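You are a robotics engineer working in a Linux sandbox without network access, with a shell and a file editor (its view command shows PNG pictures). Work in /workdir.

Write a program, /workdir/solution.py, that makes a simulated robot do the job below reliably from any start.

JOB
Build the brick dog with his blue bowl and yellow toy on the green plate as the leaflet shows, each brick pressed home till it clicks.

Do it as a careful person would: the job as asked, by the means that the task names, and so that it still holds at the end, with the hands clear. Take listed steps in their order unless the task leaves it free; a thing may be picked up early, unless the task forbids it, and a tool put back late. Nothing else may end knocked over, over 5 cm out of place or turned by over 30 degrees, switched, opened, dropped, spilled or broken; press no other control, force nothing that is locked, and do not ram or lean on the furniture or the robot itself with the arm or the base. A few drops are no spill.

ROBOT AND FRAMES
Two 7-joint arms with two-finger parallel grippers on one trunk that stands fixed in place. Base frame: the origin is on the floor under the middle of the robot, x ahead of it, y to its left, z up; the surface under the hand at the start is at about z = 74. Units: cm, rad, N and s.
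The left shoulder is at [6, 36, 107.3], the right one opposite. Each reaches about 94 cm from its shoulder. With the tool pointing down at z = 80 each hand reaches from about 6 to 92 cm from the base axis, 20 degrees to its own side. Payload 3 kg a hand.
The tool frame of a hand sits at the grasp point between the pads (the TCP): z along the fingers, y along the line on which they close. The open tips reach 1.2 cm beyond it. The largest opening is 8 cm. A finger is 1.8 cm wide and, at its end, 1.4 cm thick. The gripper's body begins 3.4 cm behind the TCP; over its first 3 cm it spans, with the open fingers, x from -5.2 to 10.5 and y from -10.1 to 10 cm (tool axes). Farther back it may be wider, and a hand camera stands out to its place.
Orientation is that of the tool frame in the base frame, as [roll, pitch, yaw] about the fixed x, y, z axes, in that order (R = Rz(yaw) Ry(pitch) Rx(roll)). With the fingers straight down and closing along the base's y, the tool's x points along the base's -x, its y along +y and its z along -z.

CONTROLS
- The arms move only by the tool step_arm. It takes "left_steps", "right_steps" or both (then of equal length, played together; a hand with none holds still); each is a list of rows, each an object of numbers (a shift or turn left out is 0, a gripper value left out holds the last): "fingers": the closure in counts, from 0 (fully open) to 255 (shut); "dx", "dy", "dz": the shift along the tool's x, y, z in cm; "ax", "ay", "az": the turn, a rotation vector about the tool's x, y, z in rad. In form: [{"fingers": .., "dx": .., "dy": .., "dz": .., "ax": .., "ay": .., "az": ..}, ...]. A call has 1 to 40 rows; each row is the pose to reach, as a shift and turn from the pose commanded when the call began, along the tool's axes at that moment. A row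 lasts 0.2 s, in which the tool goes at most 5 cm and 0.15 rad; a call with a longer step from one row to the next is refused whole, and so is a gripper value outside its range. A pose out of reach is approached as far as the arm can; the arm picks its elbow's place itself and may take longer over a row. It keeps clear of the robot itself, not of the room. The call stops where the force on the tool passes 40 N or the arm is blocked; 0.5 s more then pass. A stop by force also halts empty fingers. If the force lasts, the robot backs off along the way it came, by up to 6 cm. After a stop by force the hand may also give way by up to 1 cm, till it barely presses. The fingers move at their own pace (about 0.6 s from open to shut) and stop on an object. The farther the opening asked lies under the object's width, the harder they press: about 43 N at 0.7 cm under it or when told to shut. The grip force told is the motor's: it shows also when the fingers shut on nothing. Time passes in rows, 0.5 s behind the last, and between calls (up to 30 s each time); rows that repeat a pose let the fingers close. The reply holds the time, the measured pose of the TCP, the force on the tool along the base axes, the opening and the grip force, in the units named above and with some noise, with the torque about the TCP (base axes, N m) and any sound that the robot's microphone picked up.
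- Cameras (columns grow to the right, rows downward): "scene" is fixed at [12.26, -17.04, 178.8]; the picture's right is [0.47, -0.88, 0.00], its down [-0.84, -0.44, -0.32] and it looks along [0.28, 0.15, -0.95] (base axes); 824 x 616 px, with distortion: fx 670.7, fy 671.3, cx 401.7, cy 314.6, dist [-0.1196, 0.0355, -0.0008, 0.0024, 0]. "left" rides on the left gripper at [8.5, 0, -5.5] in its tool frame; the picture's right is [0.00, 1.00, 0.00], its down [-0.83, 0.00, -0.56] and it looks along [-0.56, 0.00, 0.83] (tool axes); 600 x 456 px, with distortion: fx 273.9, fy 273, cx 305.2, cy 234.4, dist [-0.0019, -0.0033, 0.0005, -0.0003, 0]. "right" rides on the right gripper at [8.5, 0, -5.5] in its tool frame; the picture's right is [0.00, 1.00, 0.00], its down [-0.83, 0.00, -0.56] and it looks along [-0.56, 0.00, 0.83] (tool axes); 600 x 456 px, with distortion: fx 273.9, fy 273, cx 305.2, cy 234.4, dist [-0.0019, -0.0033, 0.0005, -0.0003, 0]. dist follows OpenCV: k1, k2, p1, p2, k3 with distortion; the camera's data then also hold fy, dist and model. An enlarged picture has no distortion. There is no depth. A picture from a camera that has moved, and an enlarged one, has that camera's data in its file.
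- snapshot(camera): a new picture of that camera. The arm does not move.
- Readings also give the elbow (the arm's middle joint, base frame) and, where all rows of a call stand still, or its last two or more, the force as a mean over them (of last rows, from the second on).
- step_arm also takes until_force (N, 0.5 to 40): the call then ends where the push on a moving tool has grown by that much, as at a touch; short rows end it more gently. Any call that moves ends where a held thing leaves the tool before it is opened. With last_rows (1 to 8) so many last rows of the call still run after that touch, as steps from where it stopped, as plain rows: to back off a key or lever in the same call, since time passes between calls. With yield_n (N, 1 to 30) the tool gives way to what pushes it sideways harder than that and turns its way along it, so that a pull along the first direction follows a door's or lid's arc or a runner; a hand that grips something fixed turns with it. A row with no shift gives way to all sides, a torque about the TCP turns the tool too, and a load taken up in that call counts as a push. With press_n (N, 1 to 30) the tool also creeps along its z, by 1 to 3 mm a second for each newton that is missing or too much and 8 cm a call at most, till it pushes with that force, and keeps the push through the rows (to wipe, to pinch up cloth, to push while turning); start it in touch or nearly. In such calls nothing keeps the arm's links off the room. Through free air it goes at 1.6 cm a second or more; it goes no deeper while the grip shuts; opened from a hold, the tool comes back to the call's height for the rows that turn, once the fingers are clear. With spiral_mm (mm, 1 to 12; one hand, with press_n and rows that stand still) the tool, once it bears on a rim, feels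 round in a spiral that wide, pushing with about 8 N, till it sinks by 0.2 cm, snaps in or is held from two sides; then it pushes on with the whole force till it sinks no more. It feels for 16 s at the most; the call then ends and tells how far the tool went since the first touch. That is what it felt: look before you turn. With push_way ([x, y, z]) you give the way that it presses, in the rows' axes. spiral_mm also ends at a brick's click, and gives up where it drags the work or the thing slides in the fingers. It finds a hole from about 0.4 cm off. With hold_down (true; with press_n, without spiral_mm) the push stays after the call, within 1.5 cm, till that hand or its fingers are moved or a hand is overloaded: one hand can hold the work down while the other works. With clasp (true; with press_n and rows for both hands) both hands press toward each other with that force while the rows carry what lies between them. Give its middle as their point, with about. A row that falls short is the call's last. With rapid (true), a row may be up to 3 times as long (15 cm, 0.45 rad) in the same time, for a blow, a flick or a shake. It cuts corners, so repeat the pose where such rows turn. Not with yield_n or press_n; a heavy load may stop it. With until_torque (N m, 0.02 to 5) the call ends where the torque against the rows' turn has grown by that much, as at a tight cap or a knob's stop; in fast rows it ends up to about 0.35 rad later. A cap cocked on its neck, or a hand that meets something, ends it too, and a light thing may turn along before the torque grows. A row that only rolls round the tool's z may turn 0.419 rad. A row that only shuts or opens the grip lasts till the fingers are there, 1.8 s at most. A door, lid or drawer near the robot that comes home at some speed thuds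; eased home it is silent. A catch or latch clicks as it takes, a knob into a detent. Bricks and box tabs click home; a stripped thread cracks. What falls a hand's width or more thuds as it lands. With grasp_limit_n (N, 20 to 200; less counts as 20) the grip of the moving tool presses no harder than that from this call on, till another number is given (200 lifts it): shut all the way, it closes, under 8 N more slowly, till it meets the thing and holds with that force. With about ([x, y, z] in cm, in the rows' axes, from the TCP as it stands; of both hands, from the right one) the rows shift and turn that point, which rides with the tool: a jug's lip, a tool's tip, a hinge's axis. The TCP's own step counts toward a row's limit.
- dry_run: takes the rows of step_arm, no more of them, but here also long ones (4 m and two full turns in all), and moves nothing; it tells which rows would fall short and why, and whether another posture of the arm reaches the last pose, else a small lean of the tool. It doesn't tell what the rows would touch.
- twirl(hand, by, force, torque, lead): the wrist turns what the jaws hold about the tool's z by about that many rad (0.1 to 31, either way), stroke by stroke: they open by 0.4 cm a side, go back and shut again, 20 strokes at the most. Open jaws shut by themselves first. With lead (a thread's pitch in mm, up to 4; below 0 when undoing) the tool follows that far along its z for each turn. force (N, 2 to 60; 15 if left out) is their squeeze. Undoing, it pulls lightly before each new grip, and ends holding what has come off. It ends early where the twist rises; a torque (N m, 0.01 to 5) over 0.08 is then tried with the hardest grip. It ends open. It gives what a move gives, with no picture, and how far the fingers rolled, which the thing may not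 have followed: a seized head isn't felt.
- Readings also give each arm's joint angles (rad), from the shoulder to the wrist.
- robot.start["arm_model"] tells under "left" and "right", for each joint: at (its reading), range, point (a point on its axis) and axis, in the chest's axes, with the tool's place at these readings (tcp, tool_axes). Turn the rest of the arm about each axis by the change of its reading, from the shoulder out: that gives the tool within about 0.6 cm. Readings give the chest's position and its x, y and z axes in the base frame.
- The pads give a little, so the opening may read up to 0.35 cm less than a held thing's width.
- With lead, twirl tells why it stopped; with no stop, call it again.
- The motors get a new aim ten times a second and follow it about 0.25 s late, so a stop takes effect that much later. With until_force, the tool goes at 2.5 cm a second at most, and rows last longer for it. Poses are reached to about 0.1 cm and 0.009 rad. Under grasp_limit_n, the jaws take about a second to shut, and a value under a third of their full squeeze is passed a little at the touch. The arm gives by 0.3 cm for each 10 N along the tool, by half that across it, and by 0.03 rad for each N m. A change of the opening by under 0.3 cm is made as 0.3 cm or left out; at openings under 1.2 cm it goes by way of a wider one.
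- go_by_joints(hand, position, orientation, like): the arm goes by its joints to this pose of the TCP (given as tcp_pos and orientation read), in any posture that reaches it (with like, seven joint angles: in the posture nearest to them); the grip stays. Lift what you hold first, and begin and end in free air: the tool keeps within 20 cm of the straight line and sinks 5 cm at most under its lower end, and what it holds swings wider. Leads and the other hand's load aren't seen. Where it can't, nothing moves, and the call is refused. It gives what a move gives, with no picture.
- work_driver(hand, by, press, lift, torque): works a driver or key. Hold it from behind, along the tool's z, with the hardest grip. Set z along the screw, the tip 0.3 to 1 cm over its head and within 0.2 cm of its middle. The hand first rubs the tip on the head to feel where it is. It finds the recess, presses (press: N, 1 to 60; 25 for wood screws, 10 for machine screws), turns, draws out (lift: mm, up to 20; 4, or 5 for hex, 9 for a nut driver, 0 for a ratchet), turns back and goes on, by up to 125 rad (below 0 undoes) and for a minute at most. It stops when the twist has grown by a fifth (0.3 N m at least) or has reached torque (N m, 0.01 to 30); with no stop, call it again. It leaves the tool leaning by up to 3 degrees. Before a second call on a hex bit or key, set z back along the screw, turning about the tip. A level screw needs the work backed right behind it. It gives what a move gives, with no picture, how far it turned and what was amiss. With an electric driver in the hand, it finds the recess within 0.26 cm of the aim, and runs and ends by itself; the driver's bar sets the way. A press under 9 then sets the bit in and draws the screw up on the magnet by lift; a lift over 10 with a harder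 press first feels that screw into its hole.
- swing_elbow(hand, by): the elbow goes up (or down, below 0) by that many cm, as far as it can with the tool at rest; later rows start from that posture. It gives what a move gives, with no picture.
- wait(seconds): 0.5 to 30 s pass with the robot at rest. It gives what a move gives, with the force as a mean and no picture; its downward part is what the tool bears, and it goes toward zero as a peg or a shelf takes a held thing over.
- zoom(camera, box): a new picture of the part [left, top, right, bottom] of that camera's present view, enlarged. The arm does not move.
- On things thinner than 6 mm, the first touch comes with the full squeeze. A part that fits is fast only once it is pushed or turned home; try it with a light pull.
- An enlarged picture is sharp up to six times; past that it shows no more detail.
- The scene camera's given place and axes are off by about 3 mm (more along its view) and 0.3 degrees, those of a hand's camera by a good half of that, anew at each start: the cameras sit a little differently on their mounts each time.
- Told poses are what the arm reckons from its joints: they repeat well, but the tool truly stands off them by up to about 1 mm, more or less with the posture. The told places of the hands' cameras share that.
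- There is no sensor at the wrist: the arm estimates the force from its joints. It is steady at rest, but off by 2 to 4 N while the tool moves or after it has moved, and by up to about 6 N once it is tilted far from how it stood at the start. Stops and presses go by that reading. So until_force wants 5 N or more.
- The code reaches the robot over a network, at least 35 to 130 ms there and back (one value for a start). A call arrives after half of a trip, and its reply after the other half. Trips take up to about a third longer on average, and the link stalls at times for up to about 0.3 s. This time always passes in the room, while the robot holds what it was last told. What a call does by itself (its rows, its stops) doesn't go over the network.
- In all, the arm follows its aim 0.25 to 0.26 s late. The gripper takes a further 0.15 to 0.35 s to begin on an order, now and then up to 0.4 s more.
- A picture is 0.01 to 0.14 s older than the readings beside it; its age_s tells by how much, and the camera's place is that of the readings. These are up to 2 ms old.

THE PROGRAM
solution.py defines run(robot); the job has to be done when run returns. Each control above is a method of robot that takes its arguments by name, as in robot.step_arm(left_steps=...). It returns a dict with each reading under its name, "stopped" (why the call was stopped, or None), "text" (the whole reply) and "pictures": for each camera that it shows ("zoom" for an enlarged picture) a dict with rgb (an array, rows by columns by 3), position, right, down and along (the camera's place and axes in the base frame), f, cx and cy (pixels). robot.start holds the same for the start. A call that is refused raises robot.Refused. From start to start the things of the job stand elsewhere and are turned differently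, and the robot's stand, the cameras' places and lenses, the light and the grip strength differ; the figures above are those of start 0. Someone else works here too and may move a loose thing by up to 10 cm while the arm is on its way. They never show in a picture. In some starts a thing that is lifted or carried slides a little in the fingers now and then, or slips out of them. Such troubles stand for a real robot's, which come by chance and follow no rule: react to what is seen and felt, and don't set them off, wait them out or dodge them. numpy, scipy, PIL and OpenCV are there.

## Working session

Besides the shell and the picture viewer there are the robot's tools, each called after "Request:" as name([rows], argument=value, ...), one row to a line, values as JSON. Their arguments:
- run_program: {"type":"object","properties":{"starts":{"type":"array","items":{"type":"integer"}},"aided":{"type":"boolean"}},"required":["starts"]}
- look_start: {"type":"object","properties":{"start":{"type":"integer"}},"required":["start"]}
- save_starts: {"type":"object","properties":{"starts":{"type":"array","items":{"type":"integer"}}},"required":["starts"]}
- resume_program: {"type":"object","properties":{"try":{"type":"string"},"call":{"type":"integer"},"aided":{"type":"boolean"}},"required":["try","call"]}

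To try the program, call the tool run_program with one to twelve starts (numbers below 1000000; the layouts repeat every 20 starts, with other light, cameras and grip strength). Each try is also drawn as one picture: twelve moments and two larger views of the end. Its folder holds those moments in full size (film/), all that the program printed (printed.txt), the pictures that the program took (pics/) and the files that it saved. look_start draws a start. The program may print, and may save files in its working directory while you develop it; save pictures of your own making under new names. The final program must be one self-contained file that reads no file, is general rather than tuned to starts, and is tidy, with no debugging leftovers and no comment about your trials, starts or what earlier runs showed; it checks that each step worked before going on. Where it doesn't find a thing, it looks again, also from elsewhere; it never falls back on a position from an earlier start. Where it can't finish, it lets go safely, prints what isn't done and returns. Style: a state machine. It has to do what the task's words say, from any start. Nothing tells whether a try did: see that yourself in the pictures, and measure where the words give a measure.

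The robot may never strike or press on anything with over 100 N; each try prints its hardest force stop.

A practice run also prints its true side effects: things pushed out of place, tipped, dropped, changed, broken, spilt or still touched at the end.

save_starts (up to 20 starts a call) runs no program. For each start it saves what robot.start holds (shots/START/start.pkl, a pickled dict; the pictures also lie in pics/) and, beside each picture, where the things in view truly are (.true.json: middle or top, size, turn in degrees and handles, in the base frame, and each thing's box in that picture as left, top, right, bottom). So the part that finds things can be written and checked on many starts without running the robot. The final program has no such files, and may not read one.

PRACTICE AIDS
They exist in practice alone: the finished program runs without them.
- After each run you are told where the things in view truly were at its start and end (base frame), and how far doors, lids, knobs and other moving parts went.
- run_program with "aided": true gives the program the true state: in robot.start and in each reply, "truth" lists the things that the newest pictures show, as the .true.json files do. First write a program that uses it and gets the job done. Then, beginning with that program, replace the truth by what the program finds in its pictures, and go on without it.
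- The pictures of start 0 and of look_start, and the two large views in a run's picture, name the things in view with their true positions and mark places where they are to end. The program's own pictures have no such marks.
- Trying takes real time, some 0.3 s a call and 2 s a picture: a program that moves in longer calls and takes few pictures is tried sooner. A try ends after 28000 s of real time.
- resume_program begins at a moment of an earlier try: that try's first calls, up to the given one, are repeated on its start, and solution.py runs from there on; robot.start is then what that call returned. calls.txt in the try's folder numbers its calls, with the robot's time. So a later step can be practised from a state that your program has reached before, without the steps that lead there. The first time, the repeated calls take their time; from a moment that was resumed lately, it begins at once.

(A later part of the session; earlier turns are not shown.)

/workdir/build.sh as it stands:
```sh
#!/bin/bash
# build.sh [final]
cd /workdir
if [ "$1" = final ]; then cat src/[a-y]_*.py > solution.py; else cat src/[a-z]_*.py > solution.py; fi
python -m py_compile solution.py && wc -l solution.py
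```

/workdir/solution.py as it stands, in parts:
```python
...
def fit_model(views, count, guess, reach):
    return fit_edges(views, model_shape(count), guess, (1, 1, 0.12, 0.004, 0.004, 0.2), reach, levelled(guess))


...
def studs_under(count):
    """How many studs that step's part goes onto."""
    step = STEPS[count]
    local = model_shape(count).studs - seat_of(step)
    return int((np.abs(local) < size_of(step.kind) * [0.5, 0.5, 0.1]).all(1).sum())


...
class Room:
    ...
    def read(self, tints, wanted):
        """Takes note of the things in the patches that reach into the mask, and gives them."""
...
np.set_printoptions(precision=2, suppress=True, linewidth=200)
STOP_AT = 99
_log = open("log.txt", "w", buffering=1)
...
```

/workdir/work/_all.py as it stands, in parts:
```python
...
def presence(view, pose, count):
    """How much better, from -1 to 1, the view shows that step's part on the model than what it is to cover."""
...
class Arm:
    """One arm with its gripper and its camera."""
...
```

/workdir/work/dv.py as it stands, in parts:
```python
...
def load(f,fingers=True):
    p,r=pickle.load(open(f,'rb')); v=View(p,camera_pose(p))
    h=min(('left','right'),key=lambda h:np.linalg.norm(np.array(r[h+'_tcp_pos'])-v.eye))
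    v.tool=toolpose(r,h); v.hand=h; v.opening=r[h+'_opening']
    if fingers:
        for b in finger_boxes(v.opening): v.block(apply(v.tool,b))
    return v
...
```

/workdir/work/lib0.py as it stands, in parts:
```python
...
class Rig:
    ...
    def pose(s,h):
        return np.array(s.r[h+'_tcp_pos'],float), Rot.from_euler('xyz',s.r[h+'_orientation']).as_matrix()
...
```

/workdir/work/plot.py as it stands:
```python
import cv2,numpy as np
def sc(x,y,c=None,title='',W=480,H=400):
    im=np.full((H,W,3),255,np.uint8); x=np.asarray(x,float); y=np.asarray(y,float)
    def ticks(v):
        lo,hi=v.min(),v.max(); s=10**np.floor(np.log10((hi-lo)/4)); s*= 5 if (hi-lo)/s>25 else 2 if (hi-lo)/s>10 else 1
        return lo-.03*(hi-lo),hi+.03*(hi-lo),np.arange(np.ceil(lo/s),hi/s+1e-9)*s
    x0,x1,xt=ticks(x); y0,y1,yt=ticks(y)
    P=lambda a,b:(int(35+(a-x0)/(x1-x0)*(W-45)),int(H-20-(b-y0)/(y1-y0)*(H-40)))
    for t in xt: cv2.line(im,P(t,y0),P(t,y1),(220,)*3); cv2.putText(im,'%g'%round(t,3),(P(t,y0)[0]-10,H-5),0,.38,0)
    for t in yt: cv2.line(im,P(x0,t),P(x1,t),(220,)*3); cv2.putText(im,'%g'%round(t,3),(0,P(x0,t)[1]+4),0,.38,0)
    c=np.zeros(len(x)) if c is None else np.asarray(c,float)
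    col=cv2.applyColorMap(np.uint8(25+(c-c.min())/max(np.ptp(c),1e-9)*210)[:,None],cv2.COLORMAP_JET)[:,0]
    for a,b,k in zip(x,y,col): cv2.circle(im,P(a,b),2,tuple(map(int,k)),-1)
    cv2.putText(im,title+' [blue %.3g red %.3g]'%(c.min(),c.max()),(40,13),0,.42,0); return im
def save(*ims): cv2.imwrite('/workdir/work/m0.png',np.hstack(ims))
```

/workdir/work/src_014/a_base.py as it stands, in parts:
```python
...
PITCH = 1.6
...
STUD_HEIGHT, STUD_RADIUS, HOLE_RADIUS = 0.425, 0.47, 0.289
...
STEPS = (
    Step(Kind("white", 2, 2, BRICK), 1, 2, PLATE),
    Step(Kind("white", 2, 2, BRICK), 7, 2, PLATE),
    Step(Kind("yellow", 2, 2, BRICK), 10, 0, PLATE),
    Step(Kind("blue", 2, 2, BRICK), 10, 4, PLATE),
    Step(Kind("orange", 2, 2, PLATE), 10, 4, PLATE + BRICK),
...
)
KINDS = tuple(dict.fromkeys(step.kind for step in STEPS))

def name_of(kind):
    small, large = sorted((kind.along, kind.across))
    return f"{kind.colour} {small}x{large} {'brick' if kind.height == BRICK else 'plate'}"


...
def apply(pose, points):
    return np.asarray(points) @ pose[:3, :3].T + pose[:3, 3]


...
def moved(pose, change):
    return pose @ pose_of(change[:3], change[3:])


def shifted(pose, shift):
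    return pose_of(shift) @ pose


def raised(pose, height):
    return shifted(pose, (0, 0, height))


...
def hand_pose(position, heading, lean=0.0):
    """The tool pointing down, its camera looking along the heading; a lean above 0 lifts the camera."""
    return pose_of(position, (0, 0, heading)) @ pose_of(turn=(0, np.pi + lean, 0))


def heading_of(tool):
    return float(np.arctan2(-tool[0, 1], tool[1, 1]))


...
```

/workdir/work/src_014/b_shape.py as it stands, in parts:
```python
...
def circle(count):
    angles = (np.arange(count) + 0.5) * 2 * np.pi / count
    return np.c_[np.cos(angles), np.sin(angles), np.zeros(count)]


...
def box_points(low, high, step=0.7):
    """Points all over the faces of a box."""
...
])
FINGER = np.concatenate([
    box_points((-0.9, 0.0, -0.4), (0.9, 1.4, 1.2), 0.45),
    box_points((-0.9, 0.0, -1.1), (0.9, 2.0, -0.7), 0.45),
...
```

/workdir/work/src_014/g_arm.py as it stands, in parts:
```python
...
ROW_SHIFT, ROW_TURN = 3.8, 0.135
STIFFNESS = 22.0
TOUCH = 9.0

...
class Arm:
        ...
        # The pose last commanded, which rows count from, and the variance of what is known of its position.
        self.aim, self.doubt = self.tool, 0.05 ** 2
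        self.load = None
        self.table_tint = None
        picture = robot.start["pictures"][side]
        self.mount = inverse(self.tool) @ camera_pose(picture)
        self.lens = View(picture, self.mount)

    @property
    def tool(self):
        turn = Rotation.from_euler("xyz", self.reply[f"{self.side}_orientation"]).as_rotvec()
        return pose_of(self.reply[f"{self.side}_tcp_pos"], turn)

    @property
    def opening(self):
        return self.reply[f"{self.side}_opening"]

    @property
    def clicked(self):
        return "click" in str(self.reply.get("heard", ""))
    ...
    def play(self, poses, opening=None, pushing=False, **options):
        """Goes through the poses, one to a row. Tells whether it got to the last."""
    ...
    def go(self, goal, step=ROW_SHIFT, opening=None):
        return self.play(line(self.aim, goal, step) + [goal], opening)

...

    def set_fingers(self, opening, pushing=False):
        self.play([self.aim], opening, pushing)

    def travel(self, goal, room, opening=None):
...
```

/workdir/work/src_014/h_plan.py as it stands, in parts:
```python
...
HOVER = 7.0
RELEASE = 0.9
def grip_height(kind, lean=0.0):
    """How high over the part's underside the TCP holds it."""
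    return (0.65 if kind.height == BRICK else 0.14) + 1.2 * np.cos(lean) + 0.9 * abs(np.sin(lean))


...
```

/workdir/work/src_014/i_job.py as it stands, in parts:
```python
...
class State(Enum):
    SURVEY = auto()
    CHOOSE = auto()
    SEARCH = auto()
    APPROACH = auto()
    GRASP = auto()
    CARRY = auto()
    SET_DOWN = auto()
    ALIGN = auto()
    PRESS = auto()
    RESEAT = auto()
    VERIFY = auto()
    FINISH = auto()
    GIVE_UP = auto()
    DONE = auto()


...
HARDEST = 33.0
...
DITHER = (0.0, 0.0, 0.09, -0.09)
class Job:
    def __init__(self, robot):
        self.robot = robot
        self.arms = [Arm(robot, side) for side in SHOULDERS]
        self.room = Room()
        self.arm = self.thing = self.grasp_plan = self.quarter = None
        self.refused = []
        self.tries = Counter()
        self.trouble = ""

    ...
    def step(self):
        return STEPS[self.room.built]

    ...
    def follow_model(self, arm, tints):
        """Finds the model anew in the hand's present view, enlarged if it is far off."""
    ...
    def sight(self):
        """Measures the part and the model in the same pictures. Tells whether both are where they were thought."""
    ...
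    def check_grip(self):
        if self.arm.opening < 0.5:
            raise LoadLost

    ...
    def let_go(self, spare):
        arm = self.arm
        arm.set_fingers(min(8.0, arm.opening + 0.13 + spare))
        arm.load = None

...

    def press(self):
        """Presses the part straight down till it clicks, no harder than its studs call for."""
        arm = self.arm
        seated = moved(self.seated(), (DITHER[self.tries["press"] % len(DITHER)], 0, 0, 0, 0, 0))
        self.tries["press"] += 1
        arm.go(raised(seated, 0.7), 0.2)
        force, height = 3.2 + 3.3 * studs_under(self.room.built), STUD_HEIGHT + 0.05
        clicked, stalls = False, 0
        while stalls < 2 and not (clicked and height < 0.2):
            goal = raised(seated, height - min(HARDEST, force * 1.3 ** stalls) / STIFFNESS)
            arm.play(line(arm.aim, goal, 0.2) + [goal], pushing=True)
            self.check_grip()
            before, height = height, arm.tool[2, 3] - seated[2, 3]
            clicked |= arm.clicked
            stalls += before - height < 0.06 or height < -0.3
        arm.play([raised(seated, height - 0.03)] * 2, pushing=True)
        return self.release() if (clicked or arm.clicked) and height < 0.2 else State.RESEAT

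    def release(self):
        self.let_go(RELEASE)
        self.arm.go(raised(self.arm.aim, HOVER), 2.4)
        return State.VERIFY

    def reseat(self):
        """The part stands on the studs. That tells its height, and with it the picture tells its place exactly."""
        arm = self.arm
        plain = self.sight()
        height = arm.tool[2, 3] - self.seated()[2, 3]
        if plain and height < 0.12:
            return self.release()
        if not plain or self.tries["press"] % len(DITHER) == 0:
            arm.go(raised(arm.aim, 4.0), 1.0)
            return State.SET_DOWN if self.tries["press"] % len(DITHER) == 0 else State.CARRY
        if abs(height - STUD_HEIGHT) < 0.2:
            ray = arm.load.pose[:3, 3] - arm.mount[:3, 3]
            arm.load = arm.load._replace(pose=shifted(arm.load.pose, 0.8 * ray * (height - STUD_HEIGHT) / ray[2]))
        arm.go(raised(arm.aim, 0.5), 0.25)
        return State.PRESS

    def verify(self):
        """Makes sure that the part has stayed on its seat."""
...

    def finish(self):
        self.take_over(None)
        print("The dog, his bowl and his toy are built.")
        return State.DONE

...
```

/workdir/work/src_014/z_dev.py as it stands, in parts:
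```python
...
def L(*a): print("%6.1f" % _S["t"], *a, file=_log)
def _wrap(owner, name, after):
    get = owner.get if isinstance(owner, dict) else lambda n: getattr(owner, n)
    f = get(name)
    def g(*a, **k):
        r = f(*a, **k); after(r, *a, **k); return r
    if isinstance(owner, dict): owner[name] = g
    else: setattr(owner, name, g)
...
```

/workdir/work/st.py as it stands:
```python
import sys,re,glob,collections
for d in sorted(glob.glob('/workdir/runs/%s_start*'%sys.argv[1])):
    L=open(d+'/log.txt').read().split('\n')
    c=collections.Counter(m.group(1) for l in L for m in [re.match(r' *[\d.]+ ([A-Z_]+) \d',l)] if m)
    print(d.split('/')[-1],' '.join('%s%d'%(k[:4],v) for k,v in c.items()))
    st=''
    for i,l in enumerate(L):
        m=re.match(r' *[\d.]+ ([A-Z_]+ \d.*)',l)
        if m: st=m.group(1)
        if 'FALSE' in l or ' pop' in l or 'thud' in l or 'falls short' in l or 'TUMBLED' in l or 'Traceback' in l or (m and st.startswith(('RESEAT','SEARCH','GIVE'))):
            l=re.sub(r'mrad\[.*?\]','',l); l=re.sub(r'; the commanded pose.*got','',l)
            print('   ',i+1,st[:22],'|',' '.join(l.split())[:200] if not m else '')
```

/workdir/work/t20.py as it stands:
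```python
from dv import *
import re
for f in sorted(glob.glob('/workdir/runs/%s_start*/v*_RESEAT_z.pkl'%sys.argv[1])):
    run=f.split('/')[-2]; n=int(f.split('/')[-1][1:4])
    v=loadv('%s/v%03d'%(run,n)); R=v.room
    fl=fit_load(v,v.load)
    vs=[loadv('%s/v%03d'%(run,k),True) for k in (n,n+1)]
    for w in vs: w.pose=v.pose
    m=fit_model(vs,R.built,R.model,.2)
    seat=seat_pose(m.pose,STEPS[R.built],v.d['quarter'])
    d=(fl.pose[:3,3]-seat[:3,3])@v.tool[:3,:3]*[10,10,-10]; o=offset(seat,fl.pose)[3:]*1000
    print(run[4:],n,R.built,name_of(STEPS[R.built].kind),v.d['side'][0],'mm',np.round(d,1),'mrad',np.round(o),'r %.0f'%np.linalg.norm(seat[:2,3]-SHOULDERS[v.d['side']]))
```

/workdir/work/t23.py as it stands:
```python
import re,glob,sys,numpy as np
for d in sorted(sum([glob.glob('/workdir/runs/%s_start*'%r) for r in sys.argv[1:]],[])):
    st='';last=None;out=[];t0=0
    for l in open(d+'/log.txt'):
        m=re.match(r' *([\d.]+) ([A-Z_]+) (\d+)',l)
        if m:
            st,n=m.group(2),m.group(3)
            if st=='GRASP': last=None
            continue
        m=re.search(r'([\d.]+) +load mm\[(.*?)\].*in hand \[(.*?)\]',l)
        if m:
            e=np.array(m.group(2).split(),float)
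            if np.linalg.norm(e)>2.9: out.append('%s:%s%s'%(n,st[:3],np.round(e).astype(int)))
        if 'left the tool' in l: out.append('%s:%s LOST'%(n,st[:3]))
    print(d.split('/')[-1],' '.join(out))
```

```bash
cd /workdir && python - <<'E'
p='src/i_job.py'; s=open(p).read()
a=s.index("    def press(self):"); b=s.index("    def finish(self):")
s=s[:a]+'''    def press(self):
        """Sets the part on its studs and presses it home."""
        seated = moved(self.seated(), (DITHER[self.tries["press"] % len(DITHER)], 0, 0, 0, 0, 0))
        self.tries["press"] += 1
        self.arm.go(raised(seated, 0.7), 0.2)
        return self.release() if self.press_home(seated, self.room.built, STUD_HEIGHT + 0.05) else State.RESEAT

    def press_home(self, home, count, height):
        """Presses down on that step's part, no harder than its studs call for. Tells whether it clicked home."""
        arm = self.arm
        force, clicked, stalls = 2.5 + 3.0 * len(studs_under(count)), False, 0
        while stalls < 2 and not (clicked and height < 0.2):
            if stalls and count != NOSE:
                left = arm.bear_down(home, min(HARDEST, 1.25 * force), height, rocking=0.12)
            else:
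                left = arm.bear_down(home, force, height)
            stalls += height - left < 0.06 or left < -0.3
            height = left
            clicked |= arm.heard("click")
            if arm.heard("pop"):
                self.loose = [SNOUT, NOSE] if count == NOSE else [count]
            if arm.load:
                self.check_grip()
        arm.play([raised(home, height - 0.03)] * 2, pushing=True)
        return (clicked or arm.heard("click")) and height < 0.2

    def release(self):
        self.let_go(RELEASE)
        self.arm.go(raised(self.arm.aim, HOVER), 2.4)
        return State.FIRM_UP if self.loose else State.VERIFY

    def reseat(self):
        """The part stands on the studs. That tells its height, and with it the picture tells its place exactly."""
        arm = self.arm
        plain = self.sight()
        height = arm.tool[2, 3] - self.seated()[2, 3]
        if plain and height < 0.17:
            self.loose = self.loose or [self.room.built]
            return self.release()
        if not plain or self.tries["press"] % len(DITHER) == 0:
            arm.go(raised(arm.aim, 4.0), 1.0)
            return State.SET_DOWN if self.tries["press"] % len(DITHER) == 0 else State.CARRY
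        if abs(height - STUD_HEIGHT) < 0.2:
            ray = arm.load.pose[:3, 3] - arm.mount[:3, 3]
            arm.load = arm.load._replace(pose=shifted(arm.load.pose, 0.6 * ray * (height - STUD_HEIGHT) / ray[2]))
        arm.go(raised(arm.aim, 0.5), 0.25)
        return State.PRESS

    def firm_up(self):
        """Presses with the shut fingertips on a part that has not clicked or has come loose."""
        arm, count = self.arm, self.loose.pop(0)
        top = studs_under(count).mean(0) + [0, 0, STEPS[count].kind.height + STUD_HEIGHT + FINGERTIP]
        home = hand_pose(apply(self.room.model, top), heading_of(arm.aim))
        arm.go(raised(home, HOVER - 2), opening=0.0)
        arm.go(raised(home, 1.0), 1.0)
        self.press_home(home, count, STUD_HEIGHT)
        arm.go(raised(home, HOVER - 2), 2.4)
        if self.loose:
            return State.FIRM_UP
        arm.set_fingers(2 * PITCH + RELEASE)
        return State.VERIFY

    def verify(self):
        """Makes sure that the part has stayed on its seat."""
        arm, room = self.arm, self.room
        tints = self.tints(arm)
        if presence(tints.view, fit_model([tints.view], room.built, room.model, 0.3).pose, room.built) < -0.05:
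            print(f"The {name_of(self.step.kind)} has not stayed on.")
            return State.SEARCH
        print(f"{room.built + 1} of {len(STEPS)}: the {name_of(self.step.kind)} is home.")
        room.built += 1
        self.tries.clear()
        self.refused.clear()
        self.follow_model(arm, tints)
        return State.CHOOSE

'''+s[b:]
s=s.replace("    VERIFY = auto()","    FIRM_UP = auto()\n    VERIFY = auto()")
s=s.replace("        self.refused = []\n","        self.refused, self.loose = [], []\n")
open(p,'w').write(s)
p='src/g_arm.py'; s=open(p).read()
s=s.replace("STIFFNESS = 22.0\n","# The arm's stiffness in N/cm times its reach in cm, and how far it swerves outward for each cm that it gives.\nSTIFFNESS, SWERVE = 1120.0, 0.25\n")
s=s.replace('''    @property
    def clicked(self):
        return "click" in str(self.reply.get("heard", ""))
''','''    def heard(self, sound):
        return sound in str(self.reply.get("heard", ""))
''')
s=s.replace('''    def set_fingers(self, opening, pushing=False):
        self.play([self.aim], opening, pushing)
''','''    def bear_down(self, home, force, height, rocking=0.0):
        """Pushes straight down with about that force, from a touch so high over the pose. Gives the height left."""
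        outward = home[:2, 3] - self.shoulder
        reach = np.linalg.norm(outward)
        first, last = self.aim[2, 3] - home[2, 3], height - force * reach / STIFFNESS
        poses = [shifted(home, (*(-SWERVE * max(0, min(height, 0.35) - level) * outward / reach), level))
                 for level in np.linspace(first, last, int(abs(first - last) / 0.2) + 2)[1:]]
        round_ = [shifted(poses[-1], rocking * spoke) for spoke in circle(6)] if rocking else []
        self.play(poses + round_ + poses[-1:], pushing=True)
        return self.tool[2, 3] - home[2, 3]

    def set_fingers(self, opening):
        self.play([self.aim], opening)
''')
open(p,'w').write(s)
p='src/a_base.py'; s=open(p).read()
s=s.replace("KINDS = tuple(","# The nose sits on the snout's overhang, so a hard push on it levers the snout off.\nSNOUT, NOSE = 12, 14\nKINDS = tuple(")
open(p,'w').write(s)
p='src/b_shape.py'; s=open(p).read()
s=s.replace("FINGER = np.concatenate([\n    box_points((-0.9, 0.0, -0.4), (0.9, 1.4, 1.2), 0.45),","FINGERTIP = 1.2\nFINGER = np.concatenate([\n    box_points((-0.9, 0.0, -0.4), (0.9, 1.4, FINGERTIP), 0.45),")
open(p,'w').write(s)
p='src/h_plan.py'; s=open(p).read()
s=s.replace("+ 1.2 * np.cos(lean)","+ FINGERTIP * np.cos(lean)")
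open(p,'w').write(s)
E
grep -n "clicked\|studs_under\|STIFFNESS" src/*.py | grep -v "^src/i_job"; ./build.sh && sed -i 's/^STOP_AT = 99/STOP_AT = 1/' solution.py && sed -i 's/        self.refused, self.loose = \[\], \[\]/        self.refused, self.loose = [], [0]/' solution.py
```

```text
src/e_model.py:76:def studs_under(count):
src/g_arm.py:8:STIFFNESS, SWERVE = 1120.0, 0.25
src/g_arm.py:112:        first, last = self.aim[2, 3] - home[2, 3], height - force * reach / STIFFNESS
1800 solution.py
```

Request:
run_program(starts=[5])

```text
start 5: the program ran to its end; ended at 68 s after 73 calls; force stops 0; side effects: none; picture: runs/015_start5/film.png
truly, at the start (base frame, cm): green base plate middle [49.5, -8.8, 74.5], turned -108.0 degrees; white two-by-two brick middle [55.6, -23.6, 75.2], turned 151.0 degrees; white two-by-two brick middle [67.9, -8.8, 75.2], turned -125.0 degrees; blue two-by-two brick middle [40.7, -24.5, 75.2], turned -126.0 degrees; yellow two-by-two brick middle [70.2, 21.5, 75.2], turned 41.0 degrees; brown two-by-eight building plate middle [58.3, -48.1, 74.5], turned -16.0 degrees; orange two-by-two building plate middle [35.8, 7.7, 74.5], turned -45.0 degrees; brown two-by-four brick middle [66.3, -26.7, 75.2], turned 163.0 degrees; white two-by-two brick middle [74.7, -36.1, 75.2], turned 114.0 degrees; brown two-by-two brick middle [46.7, 23.8, 75.2], turned 0.0 degrees; black two-by-two building plate middle [52.1, 6.2, 74.5], turned -151.0 degrees; red two-by-two building plate middle [52.9, -32.1, 74.5], turned -126.0 degrees; brown one-by-two brick middle [54.6, 22.5, 75.2], turned 95.0 degrees; beige two-by-three brick middle [53.5, 15.9, 75.2], turned 132.0 degrees; white one-by-two building plate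 middle [60.9, -7.8, 74.5], turned 112.0 degrees; black one-by-two building plate middle [62.9, 13.7, 74.5], turned 176.0 degrees
truly, at the end (base frame, cm): green base plate middle [49.6, -8.8, 74.5], turned -108.0 degrees; white two-by-two brick middle [47.7, -14.9, 75.8], turned 162.0 degrees; white two-by-two brick middle [67.9, -8.8, 75.2], turned -125.0 degrees; blue two-by-two brick middle [40.7, -24.5, 75.2], turned -126.0 degrees; yellow two-by-two brick middle [70.2, 21.5, 75.2], turned 41.0 degrees; brown two-by-eight building plate middle [58.3, -48.1, 74.5], turned -16.0 degrees; orange two-by-two building plate middle [35.8, 7.7, 74.5], turned -45.0 degrees; brown two-by-four brick middle [66.3, -26.7, 75.2], turned 163.0 degrees; white two-by-two brick middle [74.7, -36.1, 75.2], turned 114.0 degrees; brown two-by-two brick middle [46.7, 23.8, 75.2], turned 0.0 degrees; black two-by-two building plate middle [52.1, 6.2, 74.5], turned -151.0 degrees; red two-by-two building plate middle [52.9, -32.1, 74.5], turned -126.0 degrees; brown one-by-two brick middle [54.6, 22.5, 75.2], turned 95.0 degrees; beige two-by-three brick middle [53.5, 15.9, 75.2], turned 132.0 degrees; white one-by-two building plate middle [60.9, -7.8, 74.5], turned 112.0 degrees; black one-by-two building plate middle [62.9, 13.7, 74.5], turned 176.0 degrees
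1 of 17: the white 2x2 brick is home.
```

```bash
cd /workdir && grep -A22 "PRESS" runs/015_start5/log.txt | cut -c1-125 | tr -s ' ' | head -22; ./build.sh; cp -r src work/src_016
```

```text
 47.7 PRESS 0 white 2x2 brick
 49.2 r 3 rows -> [ 47.6 -14.98 77.12] h72 err mm[0.1 0.4 0.2] mrad[-3 -1 5] F [-0.5, 0.0, -1.1] o 3.08 
 50.9 r 6 rows -> [ 47.49 -15.03 76.29] h72 err mm[-0.8 -0.9 -4.3] mrad[ 5 -1 -2] F [-2.7, 2.2, 7.6] o 3.08 
 51.9 r 2 rows -> [ 47.46 -15.05 76.12] h72 err mm[-1.1 -1.1 -4.1] mrad[ 6 -1 -1] F [-0.8, 0.7, 8.7] o 3.08 
 52.9 r 2 rows -> [ 47.46 -15.05 75.93] h72 err mm[-1.1 -1. -5.1] mrad[ 5 -1 -1] F [-1.8, 0.0, 12.5] o 3.08 click 
 53.8 r 2 rows -> [ 47.6 -14.98 76.41] h72 err mm[-0. 0.2 -0.3] mrad[ 3 -1 -1] F [-1.7, 1.4, 0.1] o 3.08 
 54.8 r 1 rows -> [ 47.6 -14.98 76.41] h72 err mm[-0. 0.3 -0.3] mrad[ 3 -1 -1] F [-1.8, 1.8, -0.1] o 4.08 
 56.1 r 4 rows -> [ 47.59 -14.98 83.42] h72 err mm[ 0.2 0.2 -0.1] mrad[ 2 -1 -1] F [-1.0, 0.9, -1.9] o 4.08 
 56.1 FIRM_UP 0 white 2x2 brick
 57.1 r 2 rows -> [ 47.61 -15.01 83.12] h72 err mm[-0. 0.2 0.6] mrad[ 4 0 -1] F [-0.8, 1.0, -1.0] o 0.0 
 58.7 r 5 rows -> [ 47.61 -15.01 79.12] h72 err mm[ 0.1 -0.5 0. ] mrad[ 4 0 -1] F [-1.9, 1.0, -1.4] o 0.0 
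 60.6 r 7 rows -> [ 47.49 -15.07 77.94] h72 err mm[-0.5 -0.1 -2.5] mrad[ 4 0 -1] F [-2.8, 1.1, 3.4] o 0.0 
 61.8 r 3 rows -> [ 47.47 -15.08 77.59] h72 err mm[-0.9 -0.4 -6. ] mrad[ 6 -2 -2] F [-4.6, 1.3, 12.9] o 0.0 
 64.0 r 8 rows -> [ 47.44 -15.09 77.44] h72 err mm[-1.2 -1.1 -7.4] mrad[ 7 -3 -1] F [-3.0, 0.1, 16.7] o 0.0 
 64.9 r 2 rows -> [ 47.61 -15.01 78.15] h72 err mm[ 0. 0.1 -0.4] mrad[4 0 0] F [-2.7, 0.5, 1.2] o 0.0 
 66.3 r 4 rows -> [ 47.61 -15.01 83.12] h72 err mm[ 0.2 0.5 -0.1] mrad[4 0 0] F [-1.8, 1.7, -0.6] o 0.0 
 67.5 r 1 rows -> [ 47.58 -15.01 83.13] h72 err mm[0.1 0.2 0.1] mrad[3 0 0] F [-1.7, 1.7, -0.6] o 4.12 
 67.5 VERIFY 0 white 2x2 brick
 67.5 pic v042_0_VERIFY
 67.5 model [49.65 -8.89 73.87 y72.6] mm[ 0.6 -1. -0.5] mrad[1 0 1] sup 0.66
 67.5 model [49.65 -8.89 73.87 y72.6] mm[ 0.6 -1. -0.5] mrad[1 1 1] sup 0.69
 67.5 found ('[49.65 -8.89 73.87 y72.6]', 'agree 0.99 area 158')
1800 solution.py
```

```bash
cd /workdir && python - <<'E'
p='src/z_dev.py'; s=open(p).read()
s=s.replace("def _wrap(","_print = print\ndef print(*a, **k):\n    if k: return _print(*a, **k)\n    L('PRINT', *a)\n    if 'is home' not in a[0]: _print(*a)\ndef _wrap(",1)
open(p,'w').write(s)
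E
./build.sh; python -c "
import ast;ast.parse(open('/workdir/solution.py').read())"; cd /tmp && python -c "
import sys;sys.path.insert(0,'/workdir');import solution as s;s.print('1 of 17: is home');s.print('x')"
```

```text
1805 solution.py
x
```

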